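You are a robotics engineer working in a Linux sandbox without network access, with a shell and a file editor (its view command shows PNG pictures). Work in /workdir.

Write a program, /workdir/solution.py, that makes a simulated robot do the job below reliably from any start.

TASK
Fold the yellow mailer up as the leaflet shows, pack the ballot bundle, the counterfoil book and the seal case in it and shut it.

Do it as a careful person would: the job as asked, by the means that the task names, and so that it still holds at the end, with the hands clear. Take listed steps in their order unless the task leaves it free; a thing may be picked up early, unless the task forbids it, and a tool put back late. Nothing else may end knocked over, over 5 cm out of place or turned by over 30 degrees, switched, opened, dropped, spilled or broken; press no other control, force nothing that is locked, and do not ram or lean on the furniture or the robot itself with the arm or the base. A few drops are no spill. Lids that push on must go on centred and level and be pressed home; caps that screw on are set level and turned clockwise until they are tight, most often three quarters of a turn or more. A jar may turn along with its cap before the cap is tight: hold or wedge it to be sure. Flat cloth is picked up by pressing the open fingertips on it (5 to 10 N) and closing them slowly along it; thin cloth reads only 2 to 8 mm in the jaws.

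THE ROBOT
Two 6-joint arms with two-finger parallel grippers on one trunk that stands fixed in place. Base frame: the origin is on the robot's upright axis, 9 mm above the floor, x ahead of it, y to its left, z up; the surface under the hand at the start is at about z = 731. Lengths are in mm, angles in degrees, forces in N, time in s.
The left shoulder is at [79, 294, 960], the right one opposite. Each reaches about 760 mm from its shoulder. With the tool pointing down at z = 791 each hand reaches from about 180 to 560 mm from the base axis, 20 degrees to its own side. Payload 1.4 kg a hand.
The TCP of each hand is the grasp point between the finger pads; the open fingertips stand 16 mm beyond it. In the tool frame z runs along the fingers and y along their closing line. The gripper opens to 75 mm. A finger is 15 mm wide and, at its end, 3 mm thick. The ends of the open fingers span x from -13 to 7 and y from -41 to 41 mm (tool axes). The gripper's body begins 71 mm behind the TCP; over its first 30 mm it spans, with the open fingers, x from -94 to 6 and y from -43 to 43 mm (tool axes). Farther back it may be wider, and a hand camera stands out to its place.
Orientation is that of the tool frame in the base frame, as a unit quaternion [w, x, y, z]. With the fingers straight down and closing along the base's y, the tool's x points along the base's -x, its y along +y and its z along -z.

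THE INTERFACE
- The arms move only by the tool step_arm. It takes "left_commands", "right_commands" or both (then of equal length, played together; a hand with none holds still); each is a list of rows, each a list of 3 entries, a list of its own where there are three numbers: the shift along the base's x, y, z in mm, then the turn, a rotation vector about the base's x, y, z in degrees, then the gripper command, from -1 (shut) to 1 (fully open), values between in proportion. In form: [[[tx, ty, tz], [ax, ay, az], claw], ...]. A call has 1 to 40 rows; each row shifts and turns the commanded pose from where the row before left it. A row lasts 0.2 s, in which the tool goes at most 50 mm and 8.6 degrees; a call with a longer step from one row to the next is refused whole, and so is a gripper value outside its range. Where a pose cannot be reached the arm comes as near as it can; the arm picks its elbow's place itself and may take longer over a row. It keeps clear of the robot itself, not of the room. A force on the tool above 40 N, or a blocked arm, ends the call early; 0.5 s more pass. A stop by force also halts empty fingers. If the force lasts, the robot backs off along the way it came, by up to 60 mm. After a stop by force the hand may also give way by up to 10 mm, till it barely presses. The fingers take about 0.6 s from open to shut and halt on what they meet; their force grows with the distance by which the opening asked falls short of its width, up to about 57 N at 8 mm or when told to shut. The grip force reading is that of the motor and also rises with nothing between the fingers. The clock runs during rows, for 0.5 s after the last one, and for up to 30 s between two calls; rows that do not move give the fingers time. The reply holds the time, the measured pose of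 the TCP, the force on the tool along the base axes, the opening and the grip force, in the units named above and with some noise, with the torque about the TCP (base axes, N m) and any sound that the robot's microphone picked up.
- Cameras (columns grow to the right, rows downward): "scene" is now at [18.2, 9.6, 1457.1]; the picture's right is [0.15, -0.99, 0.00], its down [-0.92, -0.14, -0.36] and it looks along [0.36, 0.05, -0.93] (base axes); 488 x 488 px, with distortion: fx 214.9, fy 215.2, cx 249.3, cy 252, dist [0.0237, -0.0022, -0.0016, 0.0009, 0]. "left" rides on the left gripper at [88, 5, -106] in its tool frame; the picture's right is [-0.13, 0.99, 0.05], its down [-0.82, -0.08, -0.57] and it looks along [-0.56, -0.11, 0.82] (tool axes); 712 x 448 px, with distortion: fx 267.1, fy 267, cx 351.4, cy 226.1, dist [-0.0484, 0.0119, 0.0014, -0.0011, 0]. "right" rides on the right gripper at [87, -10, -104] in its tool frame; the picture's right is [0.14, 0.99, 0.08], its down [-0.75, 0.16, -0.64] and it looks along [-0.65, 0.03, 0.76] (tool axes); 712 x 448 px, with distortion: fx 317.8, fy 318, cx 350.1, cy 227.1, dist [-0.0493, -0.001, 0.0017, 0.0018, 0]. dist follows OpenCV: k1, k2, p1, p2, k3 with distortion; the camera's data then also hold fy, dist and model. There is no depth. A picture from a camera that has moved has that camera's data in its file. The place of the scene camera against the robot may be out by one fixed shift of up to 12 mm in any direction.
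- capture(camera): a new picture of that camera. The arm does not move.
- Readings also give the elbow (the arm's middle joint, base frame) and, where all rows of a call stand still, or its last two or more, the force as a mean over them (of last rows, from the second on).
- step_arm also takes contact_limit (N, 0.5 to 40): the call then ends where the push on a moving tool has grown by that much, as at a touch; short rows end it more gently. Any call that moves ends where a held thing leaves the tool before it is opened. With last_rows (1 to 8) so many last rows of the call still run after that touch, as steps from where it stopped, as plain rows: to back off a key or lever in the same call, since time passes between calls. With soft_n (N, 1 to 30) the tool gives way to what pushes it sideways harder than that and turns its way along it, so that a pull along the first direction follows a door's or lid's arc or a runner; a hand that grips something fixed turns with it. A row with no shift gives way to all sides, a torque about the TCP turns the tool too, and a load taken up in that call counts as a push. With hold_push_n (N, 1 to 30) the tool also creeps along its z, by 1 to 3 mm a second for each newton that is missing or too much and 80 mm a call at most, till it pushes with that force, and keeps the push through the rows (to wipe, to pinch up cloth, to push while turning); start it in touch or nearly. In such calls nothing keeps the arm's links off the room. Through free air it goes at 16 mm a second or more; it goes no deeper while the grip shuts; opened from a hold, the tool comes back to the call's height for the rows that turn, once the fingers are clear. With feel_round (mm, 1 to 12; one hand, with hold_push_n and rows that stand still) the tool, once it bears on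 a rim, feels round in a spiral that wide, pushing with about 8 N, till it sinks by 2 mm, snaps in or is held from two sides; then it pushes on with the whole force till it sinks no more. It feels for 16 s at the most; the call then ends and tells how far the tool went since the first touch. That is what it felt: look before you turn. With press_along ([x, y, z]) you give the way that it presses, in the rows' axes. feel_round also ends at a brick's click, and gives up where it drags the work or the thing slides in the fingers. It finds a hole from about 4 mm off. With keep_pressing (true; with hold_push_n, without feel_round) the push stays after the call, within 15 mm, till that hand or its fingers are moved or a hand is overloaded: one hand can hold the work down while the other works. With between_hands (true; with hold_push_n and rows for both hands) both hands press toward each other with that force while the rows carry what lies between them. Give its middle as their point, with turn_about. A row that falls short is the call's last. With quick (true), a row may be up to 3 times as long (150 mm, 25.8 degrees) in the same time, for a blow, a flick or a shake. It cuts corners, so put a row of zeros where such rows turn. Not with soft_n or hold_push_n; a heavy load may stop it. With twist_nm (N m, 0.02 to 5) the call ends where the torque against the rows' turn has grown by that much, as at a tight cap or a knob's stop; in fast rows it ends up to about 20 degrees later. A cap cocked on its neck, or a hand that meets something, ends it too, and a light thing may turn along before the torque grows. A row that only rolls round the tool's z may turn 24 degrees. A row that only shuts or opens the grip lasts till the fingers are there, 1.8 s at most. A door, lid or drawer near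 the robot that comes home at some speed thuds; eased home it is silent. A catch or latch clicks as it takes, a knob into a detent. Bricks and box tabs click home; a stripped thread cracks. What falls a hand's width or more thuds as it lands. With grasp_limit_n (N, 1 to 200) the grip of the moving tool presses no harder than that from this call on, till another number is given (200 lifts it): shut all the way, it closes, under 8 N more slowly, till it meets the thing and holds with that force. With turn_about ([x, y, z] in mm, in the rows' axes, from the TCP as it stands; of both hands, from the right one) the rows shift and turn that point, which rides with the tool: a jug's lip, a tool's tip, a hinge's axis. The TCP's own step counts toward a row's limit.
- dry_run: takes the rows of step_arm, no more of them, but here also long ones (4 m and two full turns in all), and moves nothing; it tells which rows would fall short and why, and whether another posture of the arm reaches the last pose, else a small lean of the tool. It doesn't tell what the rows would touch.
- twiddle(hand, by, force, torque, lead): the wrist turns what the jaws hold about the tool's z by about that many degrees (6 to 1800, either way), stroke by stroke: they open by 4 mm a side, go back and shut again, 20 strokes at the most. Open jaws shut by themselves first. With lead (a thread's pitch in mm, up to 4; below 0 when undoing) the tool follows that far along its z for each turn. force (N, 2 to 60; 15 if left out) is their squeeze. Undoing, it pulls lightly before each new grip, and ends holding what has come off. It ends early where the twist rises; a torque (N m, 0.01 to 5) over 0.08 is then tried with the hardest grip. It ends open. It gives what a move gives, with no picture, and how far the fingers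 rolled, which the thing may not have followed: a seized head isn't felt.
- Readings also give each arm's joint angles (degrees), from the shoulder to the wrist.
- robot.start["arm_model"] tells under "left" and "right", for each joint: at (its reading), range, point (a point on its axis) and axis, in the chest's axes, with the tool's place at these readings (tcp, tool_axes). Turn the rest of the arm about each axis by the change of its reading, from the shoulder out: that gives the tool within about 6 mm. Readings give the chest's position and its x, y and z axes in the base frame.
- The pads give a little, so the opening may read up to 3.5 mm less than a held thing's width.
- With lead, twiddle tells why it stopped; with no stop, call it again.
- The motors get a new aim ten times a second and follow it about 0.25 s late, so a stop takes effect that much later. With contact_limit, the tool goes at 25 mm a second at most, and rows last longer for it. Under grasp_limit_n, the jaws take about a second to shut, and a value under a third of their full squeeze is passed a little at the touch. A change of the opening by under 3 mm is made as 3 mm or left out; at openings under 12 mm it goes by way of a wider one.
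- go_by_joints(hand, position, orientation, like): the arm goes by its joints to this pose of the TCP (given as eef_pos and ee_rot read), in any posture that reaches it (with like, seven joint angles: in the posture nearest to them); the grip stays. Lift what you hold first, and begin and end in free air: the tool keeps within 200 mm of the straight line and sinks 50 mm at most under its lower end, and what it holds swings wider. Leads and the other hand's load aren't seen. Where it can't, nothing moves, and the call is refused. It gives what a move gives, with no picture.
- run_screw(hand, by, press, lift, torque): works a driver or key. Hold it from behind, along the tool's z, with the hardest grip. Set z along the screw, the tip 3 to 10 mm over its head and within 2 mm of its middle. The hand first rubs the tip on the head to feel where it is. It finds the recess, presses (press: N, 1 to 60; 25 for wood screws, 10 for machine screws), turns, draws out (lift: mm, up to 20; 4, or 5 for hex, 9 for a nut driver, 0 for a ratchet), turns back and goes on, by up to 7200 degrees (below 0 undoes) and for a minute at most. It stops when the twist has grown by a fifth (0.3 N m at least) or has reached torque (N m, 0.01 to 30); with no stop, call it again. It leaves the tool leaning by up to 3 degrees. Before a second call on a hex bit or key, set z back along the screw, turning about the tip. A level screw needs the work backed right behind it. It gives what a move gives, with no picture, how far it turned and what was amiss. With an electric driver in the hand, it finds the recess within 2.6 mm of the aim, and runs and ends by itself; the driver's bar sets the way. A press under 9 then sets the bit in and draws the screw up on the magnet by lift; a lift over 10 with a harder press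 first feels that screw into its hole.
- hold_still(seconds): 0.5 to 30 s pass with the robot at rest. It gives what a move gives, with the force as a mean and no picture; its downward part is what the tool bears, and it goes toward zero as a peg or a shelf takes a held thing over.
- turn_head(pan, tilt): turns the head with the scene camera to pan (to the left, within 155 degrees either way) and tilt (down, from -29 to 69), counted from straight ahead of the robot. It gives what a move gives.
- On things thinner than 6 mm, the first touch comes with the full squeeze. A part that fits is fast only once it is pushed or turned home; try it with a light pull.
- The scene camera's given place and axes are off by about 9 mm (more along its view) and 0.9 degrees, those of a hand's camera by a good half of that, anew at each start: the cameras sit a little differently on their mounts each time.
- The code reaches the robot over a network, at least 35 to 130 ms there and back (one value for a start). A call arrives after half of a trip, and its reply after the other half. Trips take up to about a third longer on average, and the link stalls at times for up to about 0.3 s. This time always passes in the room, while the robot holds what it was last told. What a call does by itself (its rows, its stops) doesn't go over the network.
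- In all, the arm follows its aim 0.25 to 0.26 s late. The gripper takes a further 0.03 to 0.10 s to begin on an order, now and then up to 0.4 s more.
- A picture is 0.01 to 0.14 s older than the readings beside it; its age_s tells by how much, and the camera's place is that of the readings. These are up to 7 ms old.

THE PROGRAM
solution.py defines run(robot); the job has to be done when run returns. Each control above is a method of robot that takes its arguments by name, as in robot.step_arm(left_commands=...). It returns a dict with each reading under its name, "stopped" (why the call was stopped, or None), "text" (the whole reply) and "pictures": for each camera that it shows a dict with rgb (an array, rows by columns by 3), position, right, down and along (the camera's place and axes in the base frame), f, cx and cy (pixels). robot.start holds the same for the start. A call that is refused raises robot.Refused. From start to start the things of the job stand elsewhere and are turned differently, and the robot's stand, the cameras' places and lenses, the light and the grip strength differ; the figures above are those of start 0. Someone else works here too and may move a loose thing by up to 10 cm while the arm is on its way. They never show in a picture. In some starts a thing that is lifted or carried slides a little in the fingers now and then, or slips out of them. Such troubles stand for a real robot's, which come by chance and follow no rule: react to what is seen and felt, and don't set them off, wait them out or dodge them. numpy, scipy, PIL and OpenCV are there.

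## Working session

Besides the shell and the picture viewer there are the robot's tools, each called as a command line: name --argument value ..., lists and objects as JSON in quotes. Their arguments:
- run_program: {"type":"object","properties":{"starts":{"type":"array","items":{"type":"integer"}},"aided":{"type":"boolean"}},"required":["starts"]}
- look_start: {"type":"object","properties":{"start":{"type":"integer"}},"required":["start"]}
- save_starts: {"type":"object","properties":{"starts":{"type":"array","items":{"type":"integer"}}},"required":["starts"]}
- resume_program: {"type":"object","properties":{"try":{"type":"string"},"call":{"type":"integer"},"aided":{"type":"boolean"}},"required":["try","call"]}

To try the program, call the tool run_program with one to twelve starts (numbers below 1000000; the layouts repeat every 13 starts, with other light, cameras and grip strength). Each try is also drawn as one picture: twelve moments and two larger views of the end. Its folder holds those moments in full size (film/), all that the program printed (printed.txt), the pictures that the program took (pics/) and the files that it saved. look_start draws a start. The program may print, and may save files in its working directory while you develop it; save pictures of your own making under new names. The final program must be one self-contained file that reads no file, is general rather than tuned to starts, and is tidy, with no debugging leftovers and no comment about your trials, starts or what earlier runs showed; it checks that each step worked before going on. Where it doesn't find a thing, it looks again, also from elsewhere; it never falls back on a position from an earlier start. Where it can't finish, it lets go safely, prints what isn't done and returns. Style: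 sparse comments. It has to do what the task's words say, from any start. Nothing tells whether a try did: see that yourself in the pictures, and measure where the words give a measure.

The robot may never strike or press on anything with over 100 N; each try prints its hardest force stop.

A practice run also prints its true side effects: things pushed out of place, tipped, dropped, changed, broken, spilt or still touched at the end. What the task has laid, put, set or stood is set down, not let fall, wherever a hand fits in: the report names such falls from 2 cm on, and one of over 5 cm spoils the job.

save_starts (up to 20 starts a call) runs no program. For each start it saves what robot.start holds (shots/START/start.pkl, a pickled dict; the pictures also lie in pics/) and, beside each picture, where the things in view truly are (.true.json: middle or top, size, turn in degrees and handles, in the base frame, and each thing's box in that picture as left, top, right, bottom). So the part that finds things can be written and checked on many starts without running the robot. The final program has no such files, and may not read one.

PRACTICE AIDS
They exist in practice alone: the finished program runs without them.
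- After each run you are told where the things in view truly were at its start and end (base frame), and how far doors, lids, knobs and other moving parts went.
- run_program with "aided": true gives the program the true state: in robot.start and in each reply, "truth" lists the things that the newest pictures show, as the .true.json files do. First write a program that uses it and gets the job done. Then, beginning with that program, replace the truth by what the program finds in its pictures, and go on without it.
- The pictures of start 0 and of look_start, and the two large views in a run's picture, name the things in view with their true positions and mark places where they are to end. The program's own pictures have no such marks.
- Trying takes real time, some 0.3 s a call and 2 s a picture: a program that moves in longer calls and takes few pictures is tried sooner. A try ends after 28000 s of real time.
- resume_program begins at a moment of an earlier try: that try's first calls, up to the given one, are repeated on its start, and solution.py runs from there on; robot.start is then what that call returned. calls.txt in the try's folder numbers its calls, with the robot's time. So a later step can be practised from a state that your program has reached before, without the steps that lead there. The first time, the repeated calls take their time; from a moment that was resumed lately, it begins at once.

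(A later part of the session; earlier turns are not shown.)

```bash
cd /workdir && cat old/dev0.py
```

```text
import pickle, time, builtins
np.set_printoptions(precision=1, suppress=True, linewidth=200)
_out = []
def say(*a): _out.append(" ".join(str(vec(*x.values())) if isinstance(x, dict) else f'{x:.1f}' if isinstance(x, float) else str(x) for x in a))

def reading(reply, h):
    w, x, y, z = reply[h + "_ee_rot"]
    return pose(reply[h + "_eef_pos"], Rotation.from_quat([x, y, z, w]).as_matrix())

LAG = vec(0.25, 0.9, 0.55, 0.3, 0.37, 0.35)
TIP = vec(-1, 0, 15.5)

GAIN = vec(80, 80, 80, 10, 10, 10)

class Aim:
    """Pose of the point between the fingertips, the opening, and the force to put on what they touch."""
    def __init__(self, T, grip=0.0, force=(0, 0, 0)):
        self.T, self.grip, self.force = T, grip, np.asarray(force, float)
    def within(self, F):
        return Aim(F @ self.T, self.grip, F[:3, :3] @ self.force)
    def mirrored(self, side):
        return Aim(mirrored(self.T, side), self.grip, self.force * [1, side, 1])
    def but(self, shift=(0, 0, 0), grip=None, force=(0, 0, 0)):
        return Aim(pose(shift) @ self.T, self.grip if grip is None else grip, force)
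    def toward(self, o, s):
        return Aim(blend(self.T, o.T, s), self.grip + s * (o.grip - self.grip), self.force + s * (o.force - self.force))

def tool(tip, z, x, grip=0.0, finger=0, force=(0, 0, 0)):
    z = unit(z); x = unit(x - np.dot(x, z) * z)
    R = np.array([x, np.cross(z, x), z]).T
    return Aim(pose(np.asarray(tip, float) - R[:, 1] * finger * grip / 2, R), grip, force)

class Halt(Exception): pass

class Bot:
    def __init__(self, robot):
        self.robot = robot
        self.last = robot.start
        self.off = {"left": vec(0.34, 0.48, 0.13, -0.7, 1.58, 0.8), "right": vec(-0.33, 1.4, -1.73, 1.8, 1.74, 1.8)}
        self.cmd = {h: reading(robot.start, h) for h in SIDE}
        self.aim = {h: Aim(self.at(h), min(75, robot.start[h + '_opening'])) for h in SIDE}
        self.dir = {h: np.zeros(6) for h in SIDE}
        self.grip = {h: float(np.clip(robot.start[h + "_opening"], 0, 75)) for h in SIDE}
        self.log = [dict(call="start", reply=robot.start, tag="", last=robot.start)]
        self.tag = ""
        self.t0 = time.time()
        self.B = np.eye(4)
        self.fold = {k: 0.0 for k in PANELS}
        self.busy = ()
    def call(self, name, **kw):
        r = getattr(self.robot, name)(**kw)
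        if "left_eef_pos" in r: self.last = r
        self.log.append(dict(call=name, kw=kw, reply=r, tag=self.tag, last=self.last, wall=time.time() - self.t0))
        return r
    def save(self):
        pickle.dump(self.log, open("log.pkl", "wb"))
        open("out.txt", "w").write("\n".join(_out) + "\n")
    def at(self, h): return forward(inverse(reading(self.last, h), SIDE[h])[0] + self.off[h], SIDE[h]) @ pose(TIP)
    def cap(self, c): return self.call("capture", camera=c)["pictures"][c]
    def here(self, h): return self.aim[h].within(inv(self.B))
    def move(self, left=None, right=None, mm=30, deg=6, rest=0, world=False, **kw):
        F = np.eye(4) if world else self.B
        paths = {h: [A.within(F) for A in (p if isinstance(p, list) else [p])] or [self.aim[h]] for h, p in (("left", left), ("right", right)) if p is not None}
        cur = {h: self.aim[h] for h in paths}
        steps = {h: [cur[h]] for h in paths}
        for i in range(max(map(len, paths.values()))):
            goal = {h: p[min(i, len(p) - 1)] for h, p in paths.items()}
            n = max(max(np.linalg.norm(goal[h].T[:3, 3] - cur[h].T[:3, 3]) / mm, np.linalg.norm(rotvec(goal[h].T[:3, :3] @ cur[h].T[:3, :3].T)) / deg,
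                        np.linalg.norm(goal[h].force - cur[h].force) / 2, abs(goal[h].grip - cur[h].grip) / 25) for h in paths)
            n = max(1, int(np.ceil(n)))
            for h in paths:
                steps[h] += [cur[h].toward(goal[h], (k + 1) / n) for k in range(n)]
            cur = goal
        cmds, load = {}, {}
        for h in paths:
            steps[h] += [cur[h]] * rest
            iks = [inverse(A.T @ pose(-TIP), SIDE[h]) for A in steps[h]]
            w = min(iks, key=lambda k: k[1])
            if w[1] < 1: say("!! reach", len(self.log), h, w[0], int(w[1]))
            if 'FAKE' in globals(): FAKE(self, h, steps[h])
            cmds[h], load[h] = [self.cmd[h]], [np.linalg.norm(self.cmd[h][:3, 3] - self.last[h + '_eef_pos'])]
            for (q0, _), (q1, _), A in zip(iks, iks[1:], steps[h][1:]):
                J = jacobian(q1, SIDE[h], A.T[:3, 3])
                give = J.T @ A.force / 1000 / GAIN
                give = np.degrees(give) / max(1, np.linalg.norm(J @ give) / 80)
                load[h].append(np.linalg.norm(J @ np.radians(give)))
                self.dir[h] = np.clip(self.dir[h] + (q1 - q0) / 0.25, -1, 1)
                cmds[h].append(forward(q1 - self.off[h] + LAG * self.dir[h] + give, SIDE[h]))
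        total = len(steps[h]) - 1
        b = 0
        while b < total:
            a, b = b, b + 1
            while b < min(a + 40, total) and all(load[h][b + 1] < max(42, load[h][a] + 20) for h in paths): b += 1
            rows = {h + "_commands": [[(B[:3, 3] - A[:3, 3]).tolist(), rotvec(B[:3, :3] @ A[:3, :3].T).tolist(), S.grip / 37.5 - 1] for A, B, S in zip(cmds[h][a:b], cmds[h][a + 1:b + 1], steps[h][a + 1:b + 1])] for h in paths}
            r = self.call("step_arm", **rows, quick=True, **kw)
            extra = [l for l in r["text"].split("\n") if not l.startswith(("t:", "left_", "right_", "chest", "head pan", "left joints allow", "right joints allow", "stops so"))]
            if extra or r["stopped"]: say("  >>", len(self.log) - 1, self.tag, extra)
            if r["stopped"] and "left the tool" in r["text"]:
                b = a + int(r["text"].split("stopped in row ")[1].split()[0]) - 1
                for h in paths: cmds[h][b] = reading(r, h)
                for h in SIDE: self.cmd[h] = reading(r, h)
                continue
            if r["stopped"] or "out of reach" in r["text"]:
                for h in paths: self.cmd[h] = reading(r, h); self.aim[h] = Aim(self.at(h), steps[h][b].grip)
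                self.log[-1]["cmd"] = dict(self.cmd)
                raise Halt()
            for h in paths: self.cmd[h] = cmds[h][b]; self.aim[h] = steps[h][b]
            self.log[-1].update(cmd=dict(self.cmd), aim={h: A.T for h, A in self.aim.items()}, at={h: self.at(h) for h in SIDE}, B=self.B)
        return r
    def tip(self, h): return (inv(self.B) @ self.at(h))[:3, 3]
    def err(self, h): return self.tip(h) - self.here(h).T[:3, 3]
    def st(self, h):
        return f"{h[0]}{self.tip(h)} e{self.err(h)} F{(self.B[:3, :3].T @ self.last[h + '_ft_force']).round().astype(int)}"
    def truth(self):
        return {t["name"].replace("yellow mailer ", ""): t for t in self.log[-1]["reply"].get("truth", [])}
    def show(self, hs="", label=""):
        T = self.truth(); m = T.get("yellow mailer")
        box = f"box{apply(inv(self.B), m['centre']).round().astype(int)} y{wrap(m['yaw'] + 90 - atan(self.B[1, 0], self.B[0, 0])):.0f} t{m['tilt']}" if m else ""
        say(len(self.log) - 1, label, *[self.st(h) for h in SIDE if h[0] in hs], box, " ".join(("".join(w[0] for w in n.split()) if n != "lid" else n) + f"={t['now']:.0f}" for n, t in sorted(T.items()) if abs(t.get("now", 0)) > 0.5))

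def run(robot):
    b = Bot(robot)
    try:
        main(b)
    except Halt:
        b.cap('left'); b.cap('right'); b.cap('scene'); b.show('lr', 'HALT')
    finally:
        say("wall", round(time.time() - b.t0))
        b.save()

def locate(b):
    m = b.truth().get("yellow mailer")
    if m: b.B = pose([*m["centre"][:2], b.B[2, 3]], rz(m["yaw"] + 90))

def both(b, As, **k): return b.move(left=As, right=[A.mirrored(-1) for A in As], **k)

def slide(b, goal):
    P = lambda z, f=0: tool([0, 150, z], [0, -0.1, -1], [-1, 0, 0], force=[0, 0, -f])
    both(b, [P(60), P(10)]); both(b, [P(0, 5)], mm=4)
    push = {h: np.r_[unit((apply(goal, [0, 150 * s, 0]) - apply(b.B, [0, 150 * s, 0]))[:2]) * 4, -5] for h, s in SIDE.items()}
    b.B = goal
    b.move(**{h: P(0).mirrored(s).but(force=push[h]) for h, s in SIDE.items()}, mm=6, deg=2)
    both(b, [P(1), P(60)], mm=15); b.show('lr', 'slid'); locate(b)

def stages(b, todo):
    import glob
    first = 0
    if b.robot.start["t"] > 0:
        for f in sorted(glob.glob("/workdir/runs/*/marks.pkl"))[::-1]:
            hit = [m for m in pickle.load(open(f, "rb")) if abs(m["t"] - b.robot.start["t"]) < 0.3]
            if hit: break
        m = hit[0]; first = m["next"]
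        b.fold = m.get("fold", b.fold); b.cmd, b.dir, b.B = m["cmd"], m["dir"], m["B"]; b.aim = {h: Aim(*a) for h, a in m["aim"].items()}
        b.log += [b.log[0]] * m["call"]
    marks = []
    for i, f in list(enumerate(todo))[first:]:
        say("--", i); f()
        b.call("hold_still", seconds=0.5)
        marks.append(dict(t=b.last["t"], next=i + 1, fold=dict(b.fold), cmd=dict(b.cmd), dir=dict(b.dir), B=b.B, aim={h: (a.T, a.grip, a.force) for h, a in b.aim.items()}, call=len(b.log) - 1))
        if "FAKE" not in globals(): pickle.dump(marks, open("marks.pkl", "wb"))
        b.show("", f"== mark t={b.last['t']:.0f}")

def go(b, hs, As, **k):
    As = As if isinstance(As, list) else [As]
    return b.move(**{h: [A.mirrored(s) for A in As] for h, s in SIDE.items() if h[0] in hs}, **k)

def angle(b, name):
    return b.truth().get(name, {}).get("now")

def need(b, name, lo, hi):
    a = angle(b, name)
    if a is not None and not lo <= a <= hi: say("FAILED", name, a); raise Halt()

def peel(b, h, u, hinge, length, top, lean, push, lift=3, follow=1.0):
    """Lift a flat flap by its edge."""
    H = "left" if h == "l" else "right"
    e = hinge + length
    for down in (1.5, 1, 2.5):
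        z0 = 0
        at = lambda v, z, f=(0, 0, 0), a=0: aim([u, v, z + z0], 12 - a * follow, lean + a * follow * .6, 0, 20, 1, f)
        go(b, h, [at(e + 14, 40), at(e + 11, 8)]); go(b, h, at(e + 10, -7), mm=4); b.show(h)
        z0 = -7 + b.err(H)[2]
        b.aim[H] = b.aim[H].but([0, 0, z0 + 7])
        go(b, h, [at(e + 10, 0, [0, 0, -down]), at(e, 0, [0, -down - 1, -down]), at(e, 0, [0, -push - down / 2, -down])], mm=4); b.show(h, z0)
        arc = lambda a: at(hinge + length * cos(a), length * sin(a), rx(a) @ [0, -push * np.interp(a, [25, 60], [1, .7]), lift * min(a / 40, 1)], a)
        go(b, h, [arc(0), arc(0), arc(top / 3)], mm=4); b.show(h)
        if b.err(H)[1] * SIDE[H] > -11: break
        locate(b)
    else: raise Halt()
    for a in np.linspace(top / 2, top, 3): go(b, h, arc(a), mm=4); b.show(h, "peeled")
    go(b, h, [arc(top).but(), arc(top).but([0, 30, 5])], mm=8)

def aim(tip, tilt=0, lean=0, spin=0, grip=0.0, finger=0, force=(0, 0, 0)):
    R = rx(-tilt) @ ry(-lean) @ rz(spin) @ DOWN
    return Aim(pose(np.asarray(tip, float) - R[:, 1] * finger * grip / 2, R), grip, force)


def braced(b, h, As, gain=1.0, **k):
    H, O = ("left", "right")[::1 if h == "l" else -1]
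    As = [A.mirrored(SIDE[H]) for A in As]
    S = b.here(O)
    return b.move(**{H: As, O: [S.but(force=[*-gain * A.force[:2], S.force[2]]) for A in As]}, **k)
```

```bash
cd /workdir && cat exp/f6.py
```

```text
def anchor(b,h,u,v,z=(0.1,-0.4,-1),x=(-0.3,1,0),f=12):
    H=lambda zz,f=0:tool([u,v,zz],z,x,force=[0,0,-f])
    go(b,h,[H(70),H(10)]);go(b,h,H(1,f),mm=5)
def leave(b,h,*ds):
    H=[n for n in SIDE if n[0]==h][0];A=b.here(H).mirrored(SIDE[H])
    go(b,h,[A.but()]+[A.but(d) for d in ds],mm=20)
def page(w,v=106,r=150,f=(0,0),hinge=66.5,lag=0):
    er,n=vec(cos(w),0,sin(w)),vec(-sin(w),0,cos(w))
    p=vec(hinge,v,0)+(r+66.5-hinge)*er-n*lag
    el=np.interp(p[2],[5,55],[33,8]) if w<60 else np.interp(w,[60,90,165],[8,15,45]);az=np.interp(w,[0,30,90,165],[20,15,12,-10])
    return tool(p,[cos(el)*sin(az),-cos(el)*cos(az),-sin(el)],[-1,0,0],force=f[0]*n-f[1]*er)
def s1(b):
    locate(b);anchor(b,'r',175,20,(0.4,-0.3,-1),(-1,0.5,0),9);peel(b,'l',210,96.7,64,55,14,6,3,0);locate(b);b.show();need(b,'left lid wing',12,90);leave(b,'r',[0,0,60])
HOME=aim([-30,250,130],30,15)
def along(x,*rows):
    rows=np.array(rows,float);return [np.interp(x,rows[:,0],c) for c in rows.T[1:]]
def shift(b,x,y=0,yaw=0):
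    go(b,'lr',HOME);locate(b)
    P = lambda z, f=0: aim([-5, 195, z], 15,10, force=[0, 0, -f])
    goal=pose([x,y,b.B[2,3]],rz(yaw))
    both(b, [P(80), P(10)]); both(b, [P(0, 6)], mm=4)
    push = {h: np.r_[goal[:2,:2].T@unit((apply(goal, [0, 190 * s, 0]) - apply(b.B, [0, 190 * s, 0]))[:2]) * 4, -6] for h, s in SIDE.items()}
    b.B = goal
    b.move(**{h: P(0).mirrored(s).but(force=push[h]) for h, s in SIDE.items()}, mm=6, deg=2)
    both(b, [P(1), P(80),HOME], mm=15); b.show('', 'slid'); locate(b)
def hold(b,h,u=0,v=42,o=(14,25,0),f=15):
    H=lambda z,f=0:aim([u,v,z],*o,force=[0,0,-f])
    go(b,h,[H(115).but([-30,100,0]),H(105).but([-20,0,0]),H(10)]);go(b,h,H(1,f),mm=5)
def unhold(b,h):
    leave(b,h,[-20,0,105],[-30,100,115]);go(b,h,HOME)
def s2(b):
    anchor(b,'r',-85,10)
    go(b,'l',[page(1,180).but([0,0,20]),page(1,175),page(1)],mm=8);b.show('l')
    for ws in((4,10),(20,30),(45,60,70)): go(b,'l',[page(w,f=(1,0),hinge=-66.5) for w in ws],mm=15);b.show('l',ws[-1])
    go(b,'l',[page(w,hinge=-66.5) for w in (45,30,15,8,4)]+[page(2),page(2,130),page(2,180),page(2,190).but([0,0,50])],mm=20);b.show('l')
    leave(b,'r',[0,0,80]);b.fold.update({'front':21,'left wing':21})
def front(b):
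    hold(b,'r',75,15,(25,10,-30));locate(b)
    def F(w,f=0):
        er,n=vec(-cos(w),0,sin(w)),vec(sin(w),0,cos(w))
        r,lag,v,tilt,lean,up=along(w,(20,67,13,28,30,29,50),(50,62,9,28,30,33,25),(80,58,2,28,30,35,0),(120,60,2,28,30,35,-40),(150,60,2,28,25,35,-80))
        return aim(vec(-66.5,v,0)+r*er-lag*n,tilt,lean,-90,20,-1,f*vec(cos(up),0,sin(up)))
    b.busy=('front','left front ear','right front ear')
    go(b,'l',[aim([-150,80,80],30,15,-90,20,-1),aim([-150,28,20],30,18,-90,20,-1)]);go(b,'l',[F(20)],mm=8);b.show('l')
    braced(b,'l',[F(35,3),F(50,4)],.8,mm=8);b.show('lr')
    for w in(70,95,115,130): braced(b,'l',[F(w,5)],.8,mm=8);b.show('lr',w)
    need(b,'front wall',120,180)
    for w,f in((140,8),(150,13),(158,17)): braced(b,'l',[F(w,f)],.5,mm=8);b.show('l',w)
    b.call('hold_still',seconds=1.5);b.show('l');b.cap('right')
    braced(b,'l',[F(w) for w in(135,110,85,65)],mm=12)
    b.fold.update({'front':83,'left front ear':-10,'right front ear':-10});b.busy=()
    go(b,'l',[F(65).but([-10,0,60]),HOME]);b.show();need(b,'front wall',65,100)
    unhold(b,'r')
def back(b):
    hold(b,'r',15,5,(20,8,-75),12);locate(b);b.show('r')
    go(b,'l',[page(1,190).but([0,0,50]),page(1,180).but([0,0,10])]);go(b,'l',[page(1,175),page(1)],mm=8);b.show('l')
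    for ws in((10,20,30),(45,60),(75,88)): braced(b,'l',[page(w,f=(2,0)) for w in ws],mm=12);b.show('l',ws[-1])
    braced(b,'l',[page(w) for w in (60,45,30,20)],mm=20);leave(b,'r',[0,0,50],[0,170,60]);b.show('l');need(b,'back wall',22,90)
    b.fold['back']=29
    locate(b);anchor(b,'r',10,190,(0.2,-0.45,-1),(-1,0.3,0),14);locate(b);b.show('r')
    P=lambda w,r,f=(0,0):page(w,65,r,f,lag=4)
    b.busy=('back','lid','left wing','tuck')
    go(b,'l',[page(20,r=200),P(22,200)],mm=15)
    go(b,'l',[P(w,r,(1.5,1.5)) for w,r in((45,200),(60,195),(75,190),(90,175),(105,160),(120,140),(128,120))],mm=12);b.show('l');need(b,'back wall',105,180)
    Q=lambda w,r,f:tool(vec(66.5+r*cos(w)+4*sin(w),50,r*sin(w)-4*cos(w)),[-0.05,-0.6,-1],[-1,0.3,0],force=[-f*.3,0,-f])
    go(b,'l',[Q(132,58,4)],mm=8);b.show('l')
    for w,f in((142,7),(152,12),(158,17)):
        go(b,'l',[Q(w,58,f)],mm=8);b.show('l',w)
    b.cap('right');b.show('l')
    go(b,'l',[Q(140,58,0),Q(125,65,0),P(110,90),P(90,100),P(70,100)],mm=12);b.show('l')
    b.busy=();b.fold.update({'back':82,'left back ear':-8,'right back ear':-8})
    leave(b,'r',[-5,20,25],[-50,60,80]);go(b,'l',[aim([120,130,100],70,20),aim([110,200,100],60,25),HOME]);need(b,'back wall',65,100)
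def ear(b,h,end):
    n={'l':'left','r':'right'}[h]+(' back ear' if end>0 else ' front ear')
    def E(e,f=0,r=45,z=32):
        d,m=vec(-end*sin(e),cos(e),0),vec(-end*cos(e),-sin(e),0)
        o=along(e,(0,50,0,-45),(50,60,5,-25),(90,62,15,-5),(125,58,30,15),(160,52,40,35)) if end>0 else along(e,(50,40,10,80),(100,40,-8,75))
        return aim(vec(end*69,105,z)+r*d-6*m,*o,force=f*m)
    go(b,h,[E(-20,r=110,z=80),E(-28,r=85),E(-32)]);b.busy=(n,)
    braced(b,h,[E(e,1.5) for e in(0,20,40,60,90)],mm=8);b.show(h)
    braced(b,h,[E(e,2.5) for e in(110,130,145,160)],mm=8,rest=5);b.show(h)
    braced(b,h,[E(e) for e in(140,110,80)],mm=12);b.fold[n]=95;b.busy=()
    go(b,h,[E(80).but([0,70,30]),HOME]);b.show();need(b,n,75,120)
def restore(b,h):
    P=lambda w,r,f=(0,0):page(w,65,r,f,lag=4)
    go(b,h,[aim([110,200,100],60,25),page(52,130,100),P(55,100)])
    braced(b,h,[P(75,100,(1,0)),P(93,100,(2,0))],mm=10);b.show(h)
    braced(b,h,[P(75,100),P(65,100)],mm=8);go(b,h,[page(62,130,100),aim([110,200,100],60,25),HOME]);b.show()
def side(b,h):
    o='lr'[h=='l'];N={'l':'left','r':'right'}[h];b.busy=[N+k for k in(' outer',' top',' inner')]+['front']
    R=lambda v,z,tilt,lean,u=-25:aim([u,v,z],tilt,lean)
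    def G(w,r,grip,f=0,up=0):
        return aim([-66.5-r*cos(w),65,r*sin(w)],30,90-w,-90,grip,force=[0,0,-f]).within(about([66.5,0,0],[0,up,0]))
    leave(b,o,[-20,0,95]);w=angle(b,'front wall') or 85
    go(b,o,[G(w,100,40),G(w,45,40)]);go(b,o,G(w,45,0),grasp_limit_n=20,rest=3);b.show(o,b.last['right_opening'])
    go(b,o,[G(88,45,0,-1,a) for a in(6,13)],mm=6);b.show(o)
    go(b,h,[R(285,40,57,10),R(280,4,57,10)]);b.cap(N);go(b,h,[R(235,4,57,10)],mm=8);b.show(h)
    go(b,o,[G(88,45,0),G(88,45,0,8)],mm=6);b.show(o)
def roll(b,h):
    N={'l':'left','r':'right'}[h];b.busy=[N+k for k in(' outer',' top',' inner')];locate(b)
    R=lambda v,z,tilt,lean,f=(0,0),grip=0:aim([-8,v,z],tilt,lean,0,grip,-1,[0,*f])
    A=lambda a:R(108.3+124*cos(a)+3*sin(a),124*sin(a),*along(a,(0,57,10),(25,75,15),(70,75,28),(100,60,28)),vec(-sin(a),cos(a))*1.5,np.interp(a,[50,90],[0,62]))
    braced(b,h,[A(a) for a in(10,25,40,55)],mm=10);b.show(h);braced(b,h,[A(a) for a in(70,85,95)],mm=10);b.show(h);need(b,N+' outer wall',50,120)
    def C(a):
        v,z,tilt,g=along(a,(20,91,124,55,65),(50,68,112,40,66),(75,55,93,27,68),(90,52,79,24,68),(110,55,60,18,61),(135,65,41,10,48),(160,82,28,6,29),(180,99,24,0,11))
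        return R(v,z,tilt,27,vec(-cos(a),-sin(a))*3.5*(a<100)+vec(0,-3)*(a>=100),g)
    braced(b,h,[C(a) for a in(30,50,75)],mm=8);b.show(h)
    braced(b,h,[C(90),C(105)],mm=8);b.show(h)
    o='lr'[h=='l'];O={'l':'left','r':'right'}[o]
    S=b.here(O).mirrored(SIDE[O])
    go(b,o,[S.but(),S.but(grip=40),S.but([0,0,70],40),HOME])
    P=lambda w,r,f=(0,0):page(w,65,r,f,lag=4)
    go(b,o,[aim([90,220,130],60,25),page(62,180,130),P(62,130)])
    go(b,o,[P(75,130,(1,0)),P(91,130,(1.5,0))],mm=10);b.show('lr')
    for As in((122,135),(148,160),(170,180)): go(b,h,[C(a) for a in As],mm=4);b.show(h,b.last[N+'_opening'])
    go(b,h,[C(180).but(grip=0,force=[0,0,-3])],rest=5);b.show(h,b.last[N+'_opening'])
    go(b,o,[P(75,130),P(65,130)],mm=8);go(b,o,[page(62,180,130),aim([90,220,130],60,25),HOME]);b.show()
    go(b,h,[C(180).but(grip=40)],rest=3);b.show(h);b.cap('left');b.cap('right')
    b.fold.update({k:90 for k in b.busy});b.busy=()
    go(b,h,[C(180).but([-30,0,80],40),HOME]);b.show();b.cap('left');b.cap('scene')
def main(b):
    b.B=pose([376.4,-17.4,732.7],rz(-7.6))
    stages(b,[lambda:(slide(b,pose([345,0,732.7],rz(2))),b.cap('scene')),lambda:s1(b),lambda:(s2(b),shift(b,405)),lambda:front(b),lambda:shift(b,360),lambda:back(b),lambda:(shift(b,395),hold(b,'r'),locate(b)),
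      lambda:(ear(b,'l',1),ear(b,'l',-1)),lambda:(restore(b,'l'),side(b,'l')),lambda:roll(b,'l')])
```

```bash
cd /workdir && cat exp/f7.py
```

```text
def clamp(z=45,g=0,f=0,up=0): return aim([-10,104.7,z],0,30,0,g,0,[0,0,-f]).within(about([0,110,0],[-up,0,0]))
def roll2(b,h):
    N={'l':'left','r':'right'}[h];b.busy=[N+k for k in(' outer',' top',' inner')]+['left outer','left top','left inner','left front ear','left back ear']
    R=lambda v,z,tilt,lean,f=(0,0),grip=0:aim([8,v,z],tilt,lean,0,grip,-1,[0,*f])
    A=lambda a:R(108.3+124*cos(a)+3*sin(a),124*sin(a),*along(a,(0,57,10),(25,75,15),(70,75,28),(100,60,28)),vec(-sin(a),cos(a))*1.5,np.interp(a,[50,90],[0,62]))
    braced(b,h,[A(a) for a in(10,25,40,55)],mm=10);b.show(h);braced(b,h,[A(a) for a in(70,85,95)],mm=10);b.show(h);need(b,N+' outer wall',50,120)
    def C(a):
        v,z,tilt,g=along(a,(20,91,124,55,65),(50,68,112,40,66),(75,55,93,27,68),(90,52,79,24,68),(110,55,60,16,61),(135,65,41,4,50),(160,82,28,-5,33),(180,100,24,-2,9))
        return R(v,z,tilt,np.interp(a,[100,160],[27,33]),vec(-cos(a),-sin(a))*3.5*(a<100)+vec(0,-1.5)*(a>=100),g)
    braced(b,h,[C(a) for a in(30,50,75)],mm=8);b.show(h)
    braced(b,h,[C(90),C(105)],mm=8);b.show(h)
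    for As in((122,135),(148,160),(170,180)): go(b,h,[C(a) for a in As],mm=4,grasp_limit_n=200);b.show(h,(b.last[N+'_opening'],b.last[N+'_finger_force']))
    S=lambda z,f=0,g=12,t=0:aim([8,104.7,z],t,33,0,g,0,[0,0,-f])
    for t in (5,0): go(b,h,[S(22,0,3,t)],deg=2);b.show(h,(b.last[N+'_opening'],b.last[N+'_finger_force']))
    go(b,h,[S(22,0,15)],rest=2);b.show(h);go(b,h,[S(14,2,15)],mm=5);b.show(h);go(b,h,[S(14,12,15)],mm=5);b.show(h)
    go(b,h,[S(19,0,30),S(45,0,30)],mm=8);go(b,h,[S(110,0,30).but([-40,0,0]),HOME]);b.show()
    b.fold.update({k:90 for k in b.busy});b.busy=()
def main(b):
    def ears():
        locate(b);b.busy=['left outer','left top','left inner','left front ear','left back ear']
        go(b,'l',[clamp(110,40).but([-20,0,0]),clamp(45,40)]);go(b,'l',clamp(),grasp_limit_n=20,rest=3);b.show('l',b.last['left_opening'])
        b.B=pose([410,0,b.B[2,3]]);go(b,'l',clamp(),mm=8,deg=3);go(b,'l',clamp(f=4))
        ear(b,'r',1);ear(b,'r',-1)
    def under():
        R=lambda v,z,tilt,lean,u=-25:aim([u,v,z],tilt,lean)
        go(b,'l',[clamp(f=2,up=4),clamp(f=2,up=8)],mm=6,deg=3);b.show('l')
        go(b,'r',[R(285,50,57,10),R(280,20,57,10)]);b.cap('right');go(b,'r',[R(235,20,57,10)],mm=8);b.show('r')
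        go(b,'l',[clamp(f=2),clamp(f=5)],mm=6,deg=3);b.show('l')
    stages(b,[lambda:0]*12+[ears,under,lambda:roll2(b,'r')])
ITEMS={'ballot bundle':([529,334],98,54),'counterfoil book':([549,-268],46,46),'seal case':([283,393],85,48)}
def pack(b,name,v):
    c,yaw,w=ITEMS[name];H='left' if c[1]>0 else 'right';s=SIDE[H];h=H[0]
    G=lambda z,g:aim([-3,0,z],0,30,0,g)
    F=max((pose([*c,b.B[2,3]-1.5],rz(yaw+k)) for k in(0,180)),key=lambda F:min(inverse(F@G(z,0).T@pose(-TIP),s)[1] for z in(4,60)))
    mv=lambda As,F,**k:b.move(**{H:[A.within(F) for A in As]},world=True,**k)
    mv([G(130,75),G(40,75)],F);b.cap(H);mv([G(6.5,75)],F,mm=8);b.show(h)
    mv([G(6.5,0)],F,rest=5,grasp_limit_n=15);b.show(h,(b.last[H+'_opening'],b.last[H+'_finger_force']))
    mv([G(130,0)],F,mm=20)
    P=b.B@pose([4,v,1.5]);mv([G(130,0).but([-30,240*s,0]),G(130,0).but([-25,60*s,0]),G(105,0).but([-10,0,0]),G(60,0)],P,mm=20);mv([G(6,0)],P,mm=8);b.show(h)
    mv([G(6,w+5)],P,rest=3);mv([G(30,w+5)],P,mm=8);mv([G(110,w+5).but([-20,0,0])],P);b.cap(H);go(b,h,HOME)
    t=b.truth().get(name);say(name,t and (apply(inv(b.B),t['centre']),t['yaw']))
def spread(b,h):
    G=lambda z,g:aim([4,0,z],0,30,0,g)
    go(b,h,[G(120,0).but([-25,0,0]),G(60,0)]);go(b,h,[G(7,0)],mm=8);go(b,h,[G(7,g) for g in range(15,56,5)],rest=1);go(b,h,[G(7,50),G(60,50),G(120,0).but([-25,0,0]),HOME])
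def W(e,phi,f=0,s=85,d=50,o=(50,-5,85)):
    a,n=vec(-cos(phi),0,sin(phi)),vec(-sin(phi),0,-cos(phi));m=sin(e)*vec(0,1,0)-cos(e)*n
    return aim(vec(66.5,96.7,72.8)+s*a+d*(cos(e)*vec(0,1,0)+sin(e)*n)+4*m,*o,force=[0,-f,-min(2.5,(90-phi)/15)])
def wings(b):
    locate(b);go(b,'lr',[W(-25,90).but([-60,80,0]),W(-25,90).but([0,50,0]),W(-25,90)]);b.show('lr')
    for k in((0,90,0),(25,78,1),(50,80,2),(75,86,2.5),(100,88,2.5),(100,70,2.5),(97,55,2.5),(94,40,2.5)):
        go(b,'lr',W(*k),mm=8);b.show('lr',k)
        if k[1] in(88,40): b.cap('scene')
    go(b,'lr',[W(94,40).but([0,15,5]),W(94,40).but([0,70,20])],mm=10);b.show();go(b,'lr',HOME);b.cap('left');b.show()
def TK(lid,a,g=0,f=0):
    return aim([66.5,40,202.2+36],45,0,-90,g).within(about([66.5,0,72.8],[0,-lid,0])@about([66.5,0,202.2],[0,-a,0])).but(force=[f,0,0])
def tuck(b):
    locate(b);CL=lambda z,g,f=0:aim([-22,104.7,z],0,30,0,g,0,[0,0,-f])
    go(b,'r',[CL(110,40).but([-20,0,0]),CL(38,40)]);go(b,'r',CL(38,0),grasp_limit_n=35,rest=3);go(b,'r',CL(38,0,5));b.show('r',b.last['right_opening'])
    go(b,'l',[TK(0,0,50).but([-60,190,-20]),TK(0,0,50).but([0,110,0]),TK(0,0,50)]);go(b,'l',TK(0,0),grasp_limit_n=200,rest=3);b.show('l',b.last['left_opening'])
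    for k in((0,25,0,1),(-3,50,0,2),(-10,80,0,2.5),(-18,100,0,3)): braced(b,'l',[TK(*k)],mm=8);b.show('l',k)
    braced(b,'l',[TK(-8,70),TK(0,38)],mm=8);go(b,'l',TK(0,38,30),rest=2);go(b,'l',TK(0,38,30).but([0,85,10]));b.show()
    def S(a,f=0):
        g=np.interp(a,[95,120,150,175],[70,56,34,11]);return aim([66.5-50*sin(a)+3*cos(a),40,202.2+50*cos(a)+2*sin(a)],np.interp(a,[20,120],[50,30]),0,-90,g,-1,[0,0,-f])
    go(b,'l',[S(20).but([0,85,0]),S(20)]);b.show('l')
    for a,f in((45,0),(70,2.5),(95,5),(120,5),(150,3),(175,1)): go(b,'l',[S(a,f)],mm=6);b.show('l',(a,b.last['left_opening']))
    b.call('hold_still',seconds=1.5);b.show();b.cap('right')
    go(b,'l',S(175).but(grip=60),rest=2);go(b,'l',[S(175).but([-10,20,65],60),S(175).but([-10,100,65],60),S(175).but([-60,190,60],60),HOME]);b.show();b.cap('left')
def wing(b,h):
    H={'l':'left','r':'right'}[h]
    def S(e,f=0,lid=0):
        g=np.interp(e,[95,120,150,175],[70,54,32,11])
        return aim([66.5-47*sin(e)+3*cos(e),96.7+47*cos(e)+2*sin(e),140],55,-3,88,g,1,[-f*max(cos(e),0)*.7,-f*sin(e),0]).but([-lid,0,0],force=[-f*max(cos(e),0)*.7,-f*sin(e),0])
    go(b,h,[S(-25).but([-50,90,0]),S(-25).but([0,50,0]),S(-25)])
    for k in((0,0,0),(25,1.2,7),(50,2.4,4),(75,2.7,0),(95,2.8,0),(120,2.8,0),(150,2.8,0),(175,2.8,0)): braced(b,h,[S(*k)],mm=6);b.show(h,(k,b.last[H+'_opening']))
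    b.call('hold_still',seconds=1.5);b.show()
    go(b,h,S(175).but(grip=60),rest=2);go(b,h,[S(175).but([-10,80,10],60),S(175).but([-60,170,0],60),HOME]);b.show();b.cap(H)
def swap(b):
    locate(b);S=b.here('right').mirrored(-1)
    go(b,'r',[S.but(),S.but(grip=30),S.but([-15,0,50],30),S.but([-35,0,70],30),HOME])
    G=lambda z,g,f=0:aim([-66.5,55,z],35,0,-90,g,force=[0,0,-f])
    go(b,'l',[G(105,40).but([-10,20,0]),G(42,40)]);go(b,'l',G(42,0),rest=3);go(b,'l',G(42,0,5));b.show('l',b.last['left_opening'])
def LID(phi,f=0,r=95,lag=3):
    a,n=vec(-cos(phi),0,sin(phi)),vec(sin(phi),0,cos(phi))
    return aim(vec(66.5,55,72.8)+r*a+lag*n,*along(phi,(0,40,0,-90),(40,45,-5,-90),(90,65,-10,-90)),force=[0,0,-f])
def V(d,a,slack,f=0,r=40):
    k=min(d,30);g=(r*sin(a)+3)/cos(k)+slack
    A=aim([66.5-r*sin(a)+1.5*cos(a),40,202.2+r*cos(a)+1.5*sin(a)]).within(about([66.5,0,72.8],[0,-d,0]))
    R=ry(k-d)@aim([0,0,0],35,0,-90).T[:3,:3]
    return Aim(pose(A.T[:3,3]+R[:,1]*g/2,R),g,[0,0,-f])
def LID(phi,f=0,r=85,lag=2):
    a,n=vec(-cos(phi),0,sin(phi)),vec(sin(phi),0,cos(phi))
    return aim(vec(66.5,40,72.8)+r*a+lag*n,40,0,-70,force=[0,0,-f])
def lower(b):
    S=b.here('left');go(b,'l',[S.but(),S.but(grip=30),S.but([-15,40,50],30),S.but([-30,120,70],30),HOME]);locate(b);b.show()
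    go(b,'l',[V(0,50,25).but([-60,180,-20]),V(0,50,25).but([0,80,0]),V(0,50,25)]);b.show('l')
    for k in((0,95,15),(10,110,8,1),(20,113,5,2),(30,113,3,2),(30,118,-2,2),(45,118,-2,2.5),(58,118,-2,2.5),(70,118,-2,2.5)):
        go(b,'l',V(*k),mm=6);b.show('l',(k,b.last['left_opening']))
        if k[0] in(20,58,70): b.cap('right')
def shut(b):
    go(b,'r',[LID(20,lag=50).but([0,100,0]),LID(20,lag=30)]);go(b,'r',LID(20,3),mm=6);b.show('r')
    S=b.here('left');go(b,'l',[S.but(grip=S.grip+4),S.but(-60*S.T[:3,2],S.grip+10)],mm=8);b.show('r');go(b,'l',HOME);b.cap('left')
    for p,f in((10,4),(0,4),(0,8),(0,14)): go(b,'r',LID(p,f),mm=5);b.show('r',(p,f))
    b.cap('left');go(b,'r',[LID(0),LID(0,lag=70)],mm=5);b.show('r');go(b,'r',HOME);b.call('hold_still',seconds=5);b.cap('left')

def sideclamp(b,h):
    locate(b);CL=lambda z,g,f=0:aim([-18,104.7,z],0,32,0,g,0,[0,0,-f])
    go(b,h,[CL(110,40).but([-20,0,0]),CL(42,40)]);go(b,h,CL(42,0),grasp_limit_n=35,rest=3);go(b,h,CL(42,0,5))
def tuck(b,h='r'):
    H={'l':'left','r':'right'}[h];o='lr'[h=='l'];O={'l':'left','r':'right'}[o]
    go(b,h,[TK(0,0,50).but([-60,190,-20]),TK(0,0,50).but([0,110,0]),TK(0,0,50)]);go(b,h,TK(0,0),grasp_limit_n=200,rest=3);b.show(h,b.last[H+'_opening'])
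    for k in((-3,50,0,2),(-12,85,0,2.5),(-24,108,0,3)): braced(b,h,[TK(*k)],mm=8);b.show(h,k)
    braced(b,h,[TK(-8,70),TK(0,42)],mm=8);go(b,h,TK(0,42,30),rest=2);go(b,h,TK(0,42,30).but([0,85,10]));b.show()
    def S(a,f=0):
        g=np.interp(a,[95,120,150,175],[70,50,30,11]);return aim([66.5-48*sin(a)+3*cos(a),40,202.2+48*cos(a)+2*sin(a)],np.interp(a,[20,120],[50,35]),0,-90,g,-1,[f*.25,0,-f])
    go(b,h,[S(20).but([0,85,0]),S(20)]);b.show(h)
    for a,f in((45,0),(70,2.5),(95,5),(120,5),(132,4)): braced(b,h,[S(a,f)],mm=6);b.show(h,(a,b.last[H+'_opening']))
    S=b.here(O).mirrored(SIDE[O]);go(b,o,[S.but(),S.but(grip=30),S.but([-15,40,50],30),S.but([-30,120,70],30),HOME]);b.show(h);b.cap(O)
def lower(b,h='r'):
    H={'l':'left','r':'right'}[h]
    for d in(15,30,45,58,70):
        A=aim([66.5-20,40,202.2-28],35,-10*min(1,d/45),-90,42).within(about([66.5,0,72.8],[0,-d,0])).but(force=[0,0,-2.5])
        go(b,h,A,mm=6);b.show(h,(d,b.last[H+'_opening']))
    b.cap('left')
def shut(b):
    go(b,'l',[LID(20,lag=50).but([0,100,0]),LID(20,lag=30)]);go(b,'l',LID(20,3),mm=6);b.show('l')
    S=b.here('right').mirrored(-1);go(b,'r',[S.but(grip=S.grip+4),S.but(-60*S.T[:3,2],S.grip+10)],mm=8);b.show('l');go(b,'r',HOME);b.cap('right')
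    for p,f in((10,4),(0,4),(0,8),(0,12)): go(b,'l',LID(p,f),mm=5);b.show('l',(p,f))
    b.cap('right');go(b,'l',[LID(0),LID(0,lag=70)],mm=5);b.show('l');go(b,'l',HOME);b.call('hold_still',seconds=5);b.cap('left');b.cap('scene')
```

```bash
cd /workdir && tail -12 exp/f7.py | cut -c1-50; grep -n "def main" -A6 exp/f7.py; cat lid.sh last.sh; cat fake.py; cat tmp/viz.py; cat exp/c1.py; cat tmp/t9.py; ls runs | tail -30
```

```text
    S=b.here(O).mirrored(SIDE[O]);go(b,o,[S.but(),
def lower(b,h='r'):
    H={'l':'left','r':'right'}[h]
    for d in(15,30,45,58,70):
        A=aim([66.5-20,40,202.2-28],35,-10*min(1,d
        go(b,h,A,mm=6);b.show(h,(d,b.last[H+'_open
    b.cap('left')
def shut(b):
    go(b,'l',[LID(20,lag=50).but([0,100,0]),LID(20
    S=b.here('right').mirrored(-1);go(b,'r',[S.but
    for p,f in((10,4),(0,4),(0,8),(0,12)): go(b,'l
    b.cap('right');go(b,'l',[LID(0),LID(0,lag=70)]
18:def main(b):
19-    def ears():
20-        locate(b);b.busy=['left outer','left top','left inner','left front ear','left back ear']
21-        go(b,'l',[clamp(110,40).but([-20,0,0]),clamp(45,40)]);go(b,'l',clamp(),grasp_limit_n=20,rest=3);b.show('l',b.last['left_opening'])
22-        b.B=pose([410,0,b.B[2,3]]);go(b,'l',clamp(),mm=8,deg=3);go(b,'l',clamp(f=4))
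23-        ear(b,'r',1);ear(b,'r',-1)
24-    def under():
#!/bin/bash
./last.sh 400 | sed -E 's/ (fw|bw|[lr](be|fe|iw|ow|wt))=[-0-9]+//g'
#!/bin/bash
d=$(ls -dt runs/*/ | head -1); echo $d; cat $d/out.txt | cut -c1-${1:-220}
# offline check of solution.py: reach, self-collision and table clearance with an ideal robot
import sys,pickle,numpy as np
from scipy.spatial import cKDTree
exec(open('solution.py').read())
def edges(lo,hi,n=7):
    P=[];c=np.array([lo,hi],float)
    for ax in range(3):
        for i in(0,1):
            for j in(0,1):
                p=np.zeros((n,3));p[:,ax]=np.linspace(c[0,ax],c[1,ax],n);p[:,(ax+1)%3]=c[i,(ax+1)%3];p[:,(ax+2)%3]=c[j,(ax+2)%3];P.append(p)
    return np.vstack(P)
def cloud(p):
    bx0,bx1,by,bz0,bz1,fy,fx,fz,cx0,cx1,cy,cz0,cz1,mr,mz,ty=p
    P=[edges([bx0,-by,bz0],[bx1,by,bz1]),edges([cx0,-cy,cz0],[cx1,cy,cz1],4),edges([-44-mr,-mr,-101],[-44+mr,mr,mz]),np.linspace([0,0,-110],[88,0,-110],6)]
    for s in(1,-1): P+=[np.linspace([3,s*ty,16],[6,s*fy,fz],8),np.linspace([-7,s*ty,16],[fx,s*fy,fz],8),np.linspace([6,s*fy,fz],[fx,s*fy,fz],6)]
    return np.vstack(P)
CL=cloud([-104,6,54,-63,-117,76,-95,-59,63,104,22,-99,-138,28,-225,45]);TREE=cKDTree(CL)
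REAL=np.vstack([edges([-94,-45,-71],[6,45,-101]),edges([65,-22,-90],[105,22,-130])])
def plate(T):
    P=apply(T,CL);dx=P[:,0]-152;dz=np.maximum(800-P[:,2],P[:,2]-850)
    return (np.hypot(np.maximum(dx,0),np.maximum(dz,0))+np.minimum(np.maximum(dx,dz),0)).min()
def hands(A,B): return TREE.query(apply(inv(A)@B,CL))[0].min()-5
class Fake:
    Refused=ValueError
    def __init__(s,n=0):
        s.start=pickle.load(open(f'shots/{n}/start.pkl','rb'));s.T={h:reading(s.start,h) for h in SIDE};s.n=0;s.t=0
    def reply(s):
        r=dict(s.start,stopped=None,text='',truth=[],t=s.t);s.n+=1
        for h in SIDE:
            x,y,z,w=Rotation.from_matrix(s.T[h][:3,:3]).as_quat();r[h+'_ee_rot']=[w,x,y,z];r[h+'_eef_pos']=s.T[h][:3,3].copy()
        return r
    def step_arm(s,left_commands=None,right_commands=None,**kw):
        C={'left':left_commands,'right':right_commands};W={}
        for i in range(len(left_commands or right_commands)):
            s.t+=.2
            for h in SIDE:
                if C[h]:
                    s.T[h]=pose(s.T[h][:3,3]+C[h][i][0],rot(C[h][i][1])@s.T[h][:3,:3])
                    for k,v in((h+' plate',plate(s.T[h])),(h+' table',apply(s.T[h],REAL)[:,2].min()-731)): W[k]=min(W.get(k,999),v)
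            W['hands']=min(W.get('hands',999),hands(*s.T.values()))
        s.t+=.5
        w={k:round(v) for k,v in W.items() if v<12}
        if w and s.n>=FROM: print('call',s.n+1,w)
        return s.reply()
    def hold_still(s,seconds): s.t+=seconds;return s.reply()
    def __getattr__(s,k): return lambda **kw:s.reply()
if __name__=='__main__':
    exec(open('tmp/clear.py').read())
    FROM=int(sys.argv[1]) if len(sys.argv)>1 else 0
    def FAKE(b,h,steps):
        if len(b.log)<FROM: return
        W={}
        for A in steps[1:]:
            for k,d in clearance(inv(b.B)@A.T,A.grip,b.fold,b.busy,10).items():
                flat=abs(folded(np.eye(4),b.fold)[k.split('/')[1]][2,2])>.999
                if not(flat and k.startswith(('tip','finger'))): W[k]=min(W.get(k,99),round(d))
        if W: print('call',len(b.log),h,W)
    Bot.save=lambda s:None;Bot.err=lambda s,h:vec(0,0,6)
    f=Fake();run(f);print('\n'.join(l for l in _out if '!!' in l));print('time',round(f.t),'calls',f.n)
for _f in('kin','card','cam','eyes'): exec(open(f'/workdir/src/{_f}.py').read())
import pickle,json,sys,glob,time,copy
np.set_printoptions(precision=1,suppress=True,linewidth=200)
def overlay(tr,v,sc=1.,crop=True):
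    e=Edges(v,folded(tr.frame,tr.fold),3);k=sc*(2.3 if v.camera=='scene' else 1)
    im=cv2.resize((255*(v.rgb/255.)**.7).astype(np.uint8),None,fx=k,fy=k,interpolation=cv2.INTER_CUBIC)
    for p,f,s in zip((v.project(e.point)+.5)*k-.5,e.free,e.strength):
        cv2.circle(im,(int(p[0]*16),int(p[1]*16)),20,((0,255,0) if f else (0,200,255)) if s>.3 else ((255,0,0) if f else (255,0,255)),-1,cv2.LINE_AA,4)
    W,H=int(round(712*sc)),int(round(448*sc))
    if v.camera=='scene':
        c=v.project(apply(tr.frame,[50,0,40]))*k;return cv2.getRectSubPix(im,(W,H),(float(int(c[0]))+.5,float(int(c[1]))+.5))
    return cv2.resize(np.ascontiguousarray(im[::-1,::-1]),(W,H))
def sheet(ims,cols=3,name='tmp/a.png'):
    ims=list(ims)
    while len(ims)%cols: ims.append(ims[0]*0)
    cv2.imwrite(name,np.vstack([np.hstack(ims[i:i+cols]) for i in range(0,len(ims),cols)])[...,::-1])
def label(im,t):
    im=np.ascontiguousarray(im);cv2.putText(im,str(t),(4,14),0,.5,(0,255,255),1);return im
def truths(n):
    T={}
    for f in glob.glob(f'/workdir/shots/{n}/pics/*.true.json'): T.update({t['name']:t for t in json.load(open(f))['things']})
    return T
SHOTS=sorted(int(d.split('/')[-1]) for d in glob.glob('/workdir/shots/*'))
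TN={'front':'front wall','back':'back wall','lid':'lid','tuck':'tuck flap'}
for h in SIDE: TN.update({f'{h} {a}':f'{h} {b}' for a,b in(('front ear','front ear'),('back ear','back ear'),('outer','outer wall'),('top','wall top'),('inner','inner wall'),('wing','lid wing'))})
def load(run): return pickle.load(open(sorted(glob.glob(f'/workdir/runs/{run}'))[-1]+'/log.pkl','rb'))
def tdict(L):
    T={}
    for e in L: T.update({t['name'].replace('yellow mailer ',''):t for t in e['reply'].get('truth',[])})
    return T
def flat_truth(T):
    from scipy.optimize import least_squares
    m=T['yellow mailer'];pr=[(vec(0,0,0),m['centre'])]
    for k,n in TN.items():
        if n in T and 'ear' not in k and 'wing' not in k: pr.append((PANELS[k][1],T[n]['pivot']))
    a,b=map(np.array,zip(*pr));z=np.mean([m['centre'][2],m['foot_top_z'][0]+1.5,m['foot_top_z'][1]-1.5,m['centre'][2]])
    x=least_squares(lambda x:(apply(pose([x[0],x[1],z],rz(x[2])),a)-b)[:,:2].ravel(),[*m['centre'][:2],m['yaw']+90]).x
    return pose([x[0],x[1],z],rz(x[2]))
def views(L):
    return [View(c,p,e['last']) for e in L if e['call']=='capture' for c,p in e['reply']['pictures'].items()]
def run(robot):
    spy=Spy(robot)
    try:
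        tr=Tracker(740);A=Arms(spy,tr)
        both=lambda *a,**k:A.move({h:[x.within(pose([0,0,741])).of(h) for x in a] for h in SIDE},**k)
        cap=lambda c:spy.capture(camera=c)
        both(aim([300,480,240],0,0,0,75));A.reply=spy.turn_head(pan=0,tilt=62);cap('scene')
        for a in(([370,230,150],30,15,0),([330,130,130],10,10,-30),([360,150,90],30,25,-90),([470,160,70],55,5,-35),([420,170,110],60,20,0),([420,190,140],55,-3,88),([330,170,70],40,10,80),([400,120,70],0,30,0),([520,170,70],20,15,0),([370,230,150],30,15,0)):
            both(aim(*a,75),rest=1);cap('left');cap('right')
        cap('scene')
    except Exception: say(traceback.format_exc())
    spy.save()
import pickle,numpy as np
np.set_printoptions(precision=2,suppress=True,linewidth=200)
from scipy.optimize import minimize
names,PP=pickle.load(open('tmp/PP.pkl','rb'))
def fit(free,const,show=True):
    fi=[names.index(k) for k in free];ci=[names.index(k) for k in const];st={}
    def nll(t):
        v=np.exp(t);f=0;g=np.zeros(len(t));SS=[]
        for r,J,C,K in PP:
            S=(J[:,fi]*v[2:])@J[:,fi].T+C*v[0]+K*v[1];SS.append(np.linalg.inv(S));f+=np.linalg.slogdet(S)[1]
        N=sum(J.T@Si@J for (r,J,C,K),Si in zip(PP,SS));b=sum(J.T@Si@r for (r,J,C,K),Si in zip(PP,SS))
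        m=np.linalg.solve(N[np.ix_(ci,ci)],b[ci]);X=[]
        for (r,J,C,K),Si in zip(PP,SS):
            r=r-J[:,ci]@m;a=Si@r;f+=r@a;M=Si-np.outer(a,a);g+=np.r_[(M*C).sum(),(M*K).sum(),((M@J[:,fi])*J[:,fi]).sum(0)]*v;X.append(v[2:]*(J[:,fi].T@a))
        st.update(m=m,X=np.array(X),N=N,b=b);return f/2,g/2
    o=minimize(nll,np.r_[0,-4,np.zeros(len(fi))],jac=True,method='L-BFGS-B',bounds=[(-12,6)]*(len(fi)+2));sd=np.exp(o.x/2)
    print('%.1f'%o.fun,sd[:2],dict(zip(free,sd[2:].round(2).tolist())),dict(zip(const,st['m'].round(2).tolist())))
    N,b=st['N'],st['b'];G=np.linalg.solve(N[np.ix_(ci,ci)],N[ci]);gain=(b-N[:,ci]@st['m'])**2/(np.diag(N-N[:,ci]@G)+1e-6)/2
    print('  next',[(names[i],round(gain[i])) for i in np.argsort(-gain)[:6]]);return st['X'],names[gain.argmax()]
free='q1 q2 q3 q4 q5 q6 L0x L0y L0z mx my mz mrx mry mrz'.split();const=['back1']
for k in range(5):
    X,n=fit(free,const);const.append(n)
for k in(6,7,8):
    c=np.linalg.lstsq(X[:,[0,3,4,5]],X[:,k],rcond=None)[0];print(free[k],c,np.std(X[:,k]-X[:,[0,3,4,5]]@c))
051_start0
052_start0
053_start0
054_start0
055_start0
056_start0
057_start0
058_start0
059_start0
060_start0
061_start0
062_start0
063_start0
064_start0
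065_start0
066_start0
067_start0
068_start0
069_start1
069_start10
069_start11
069_start12
069_start2
069_start21
069_start3
069_start4
069_start48
069_start5
069_start6
069_start7
```

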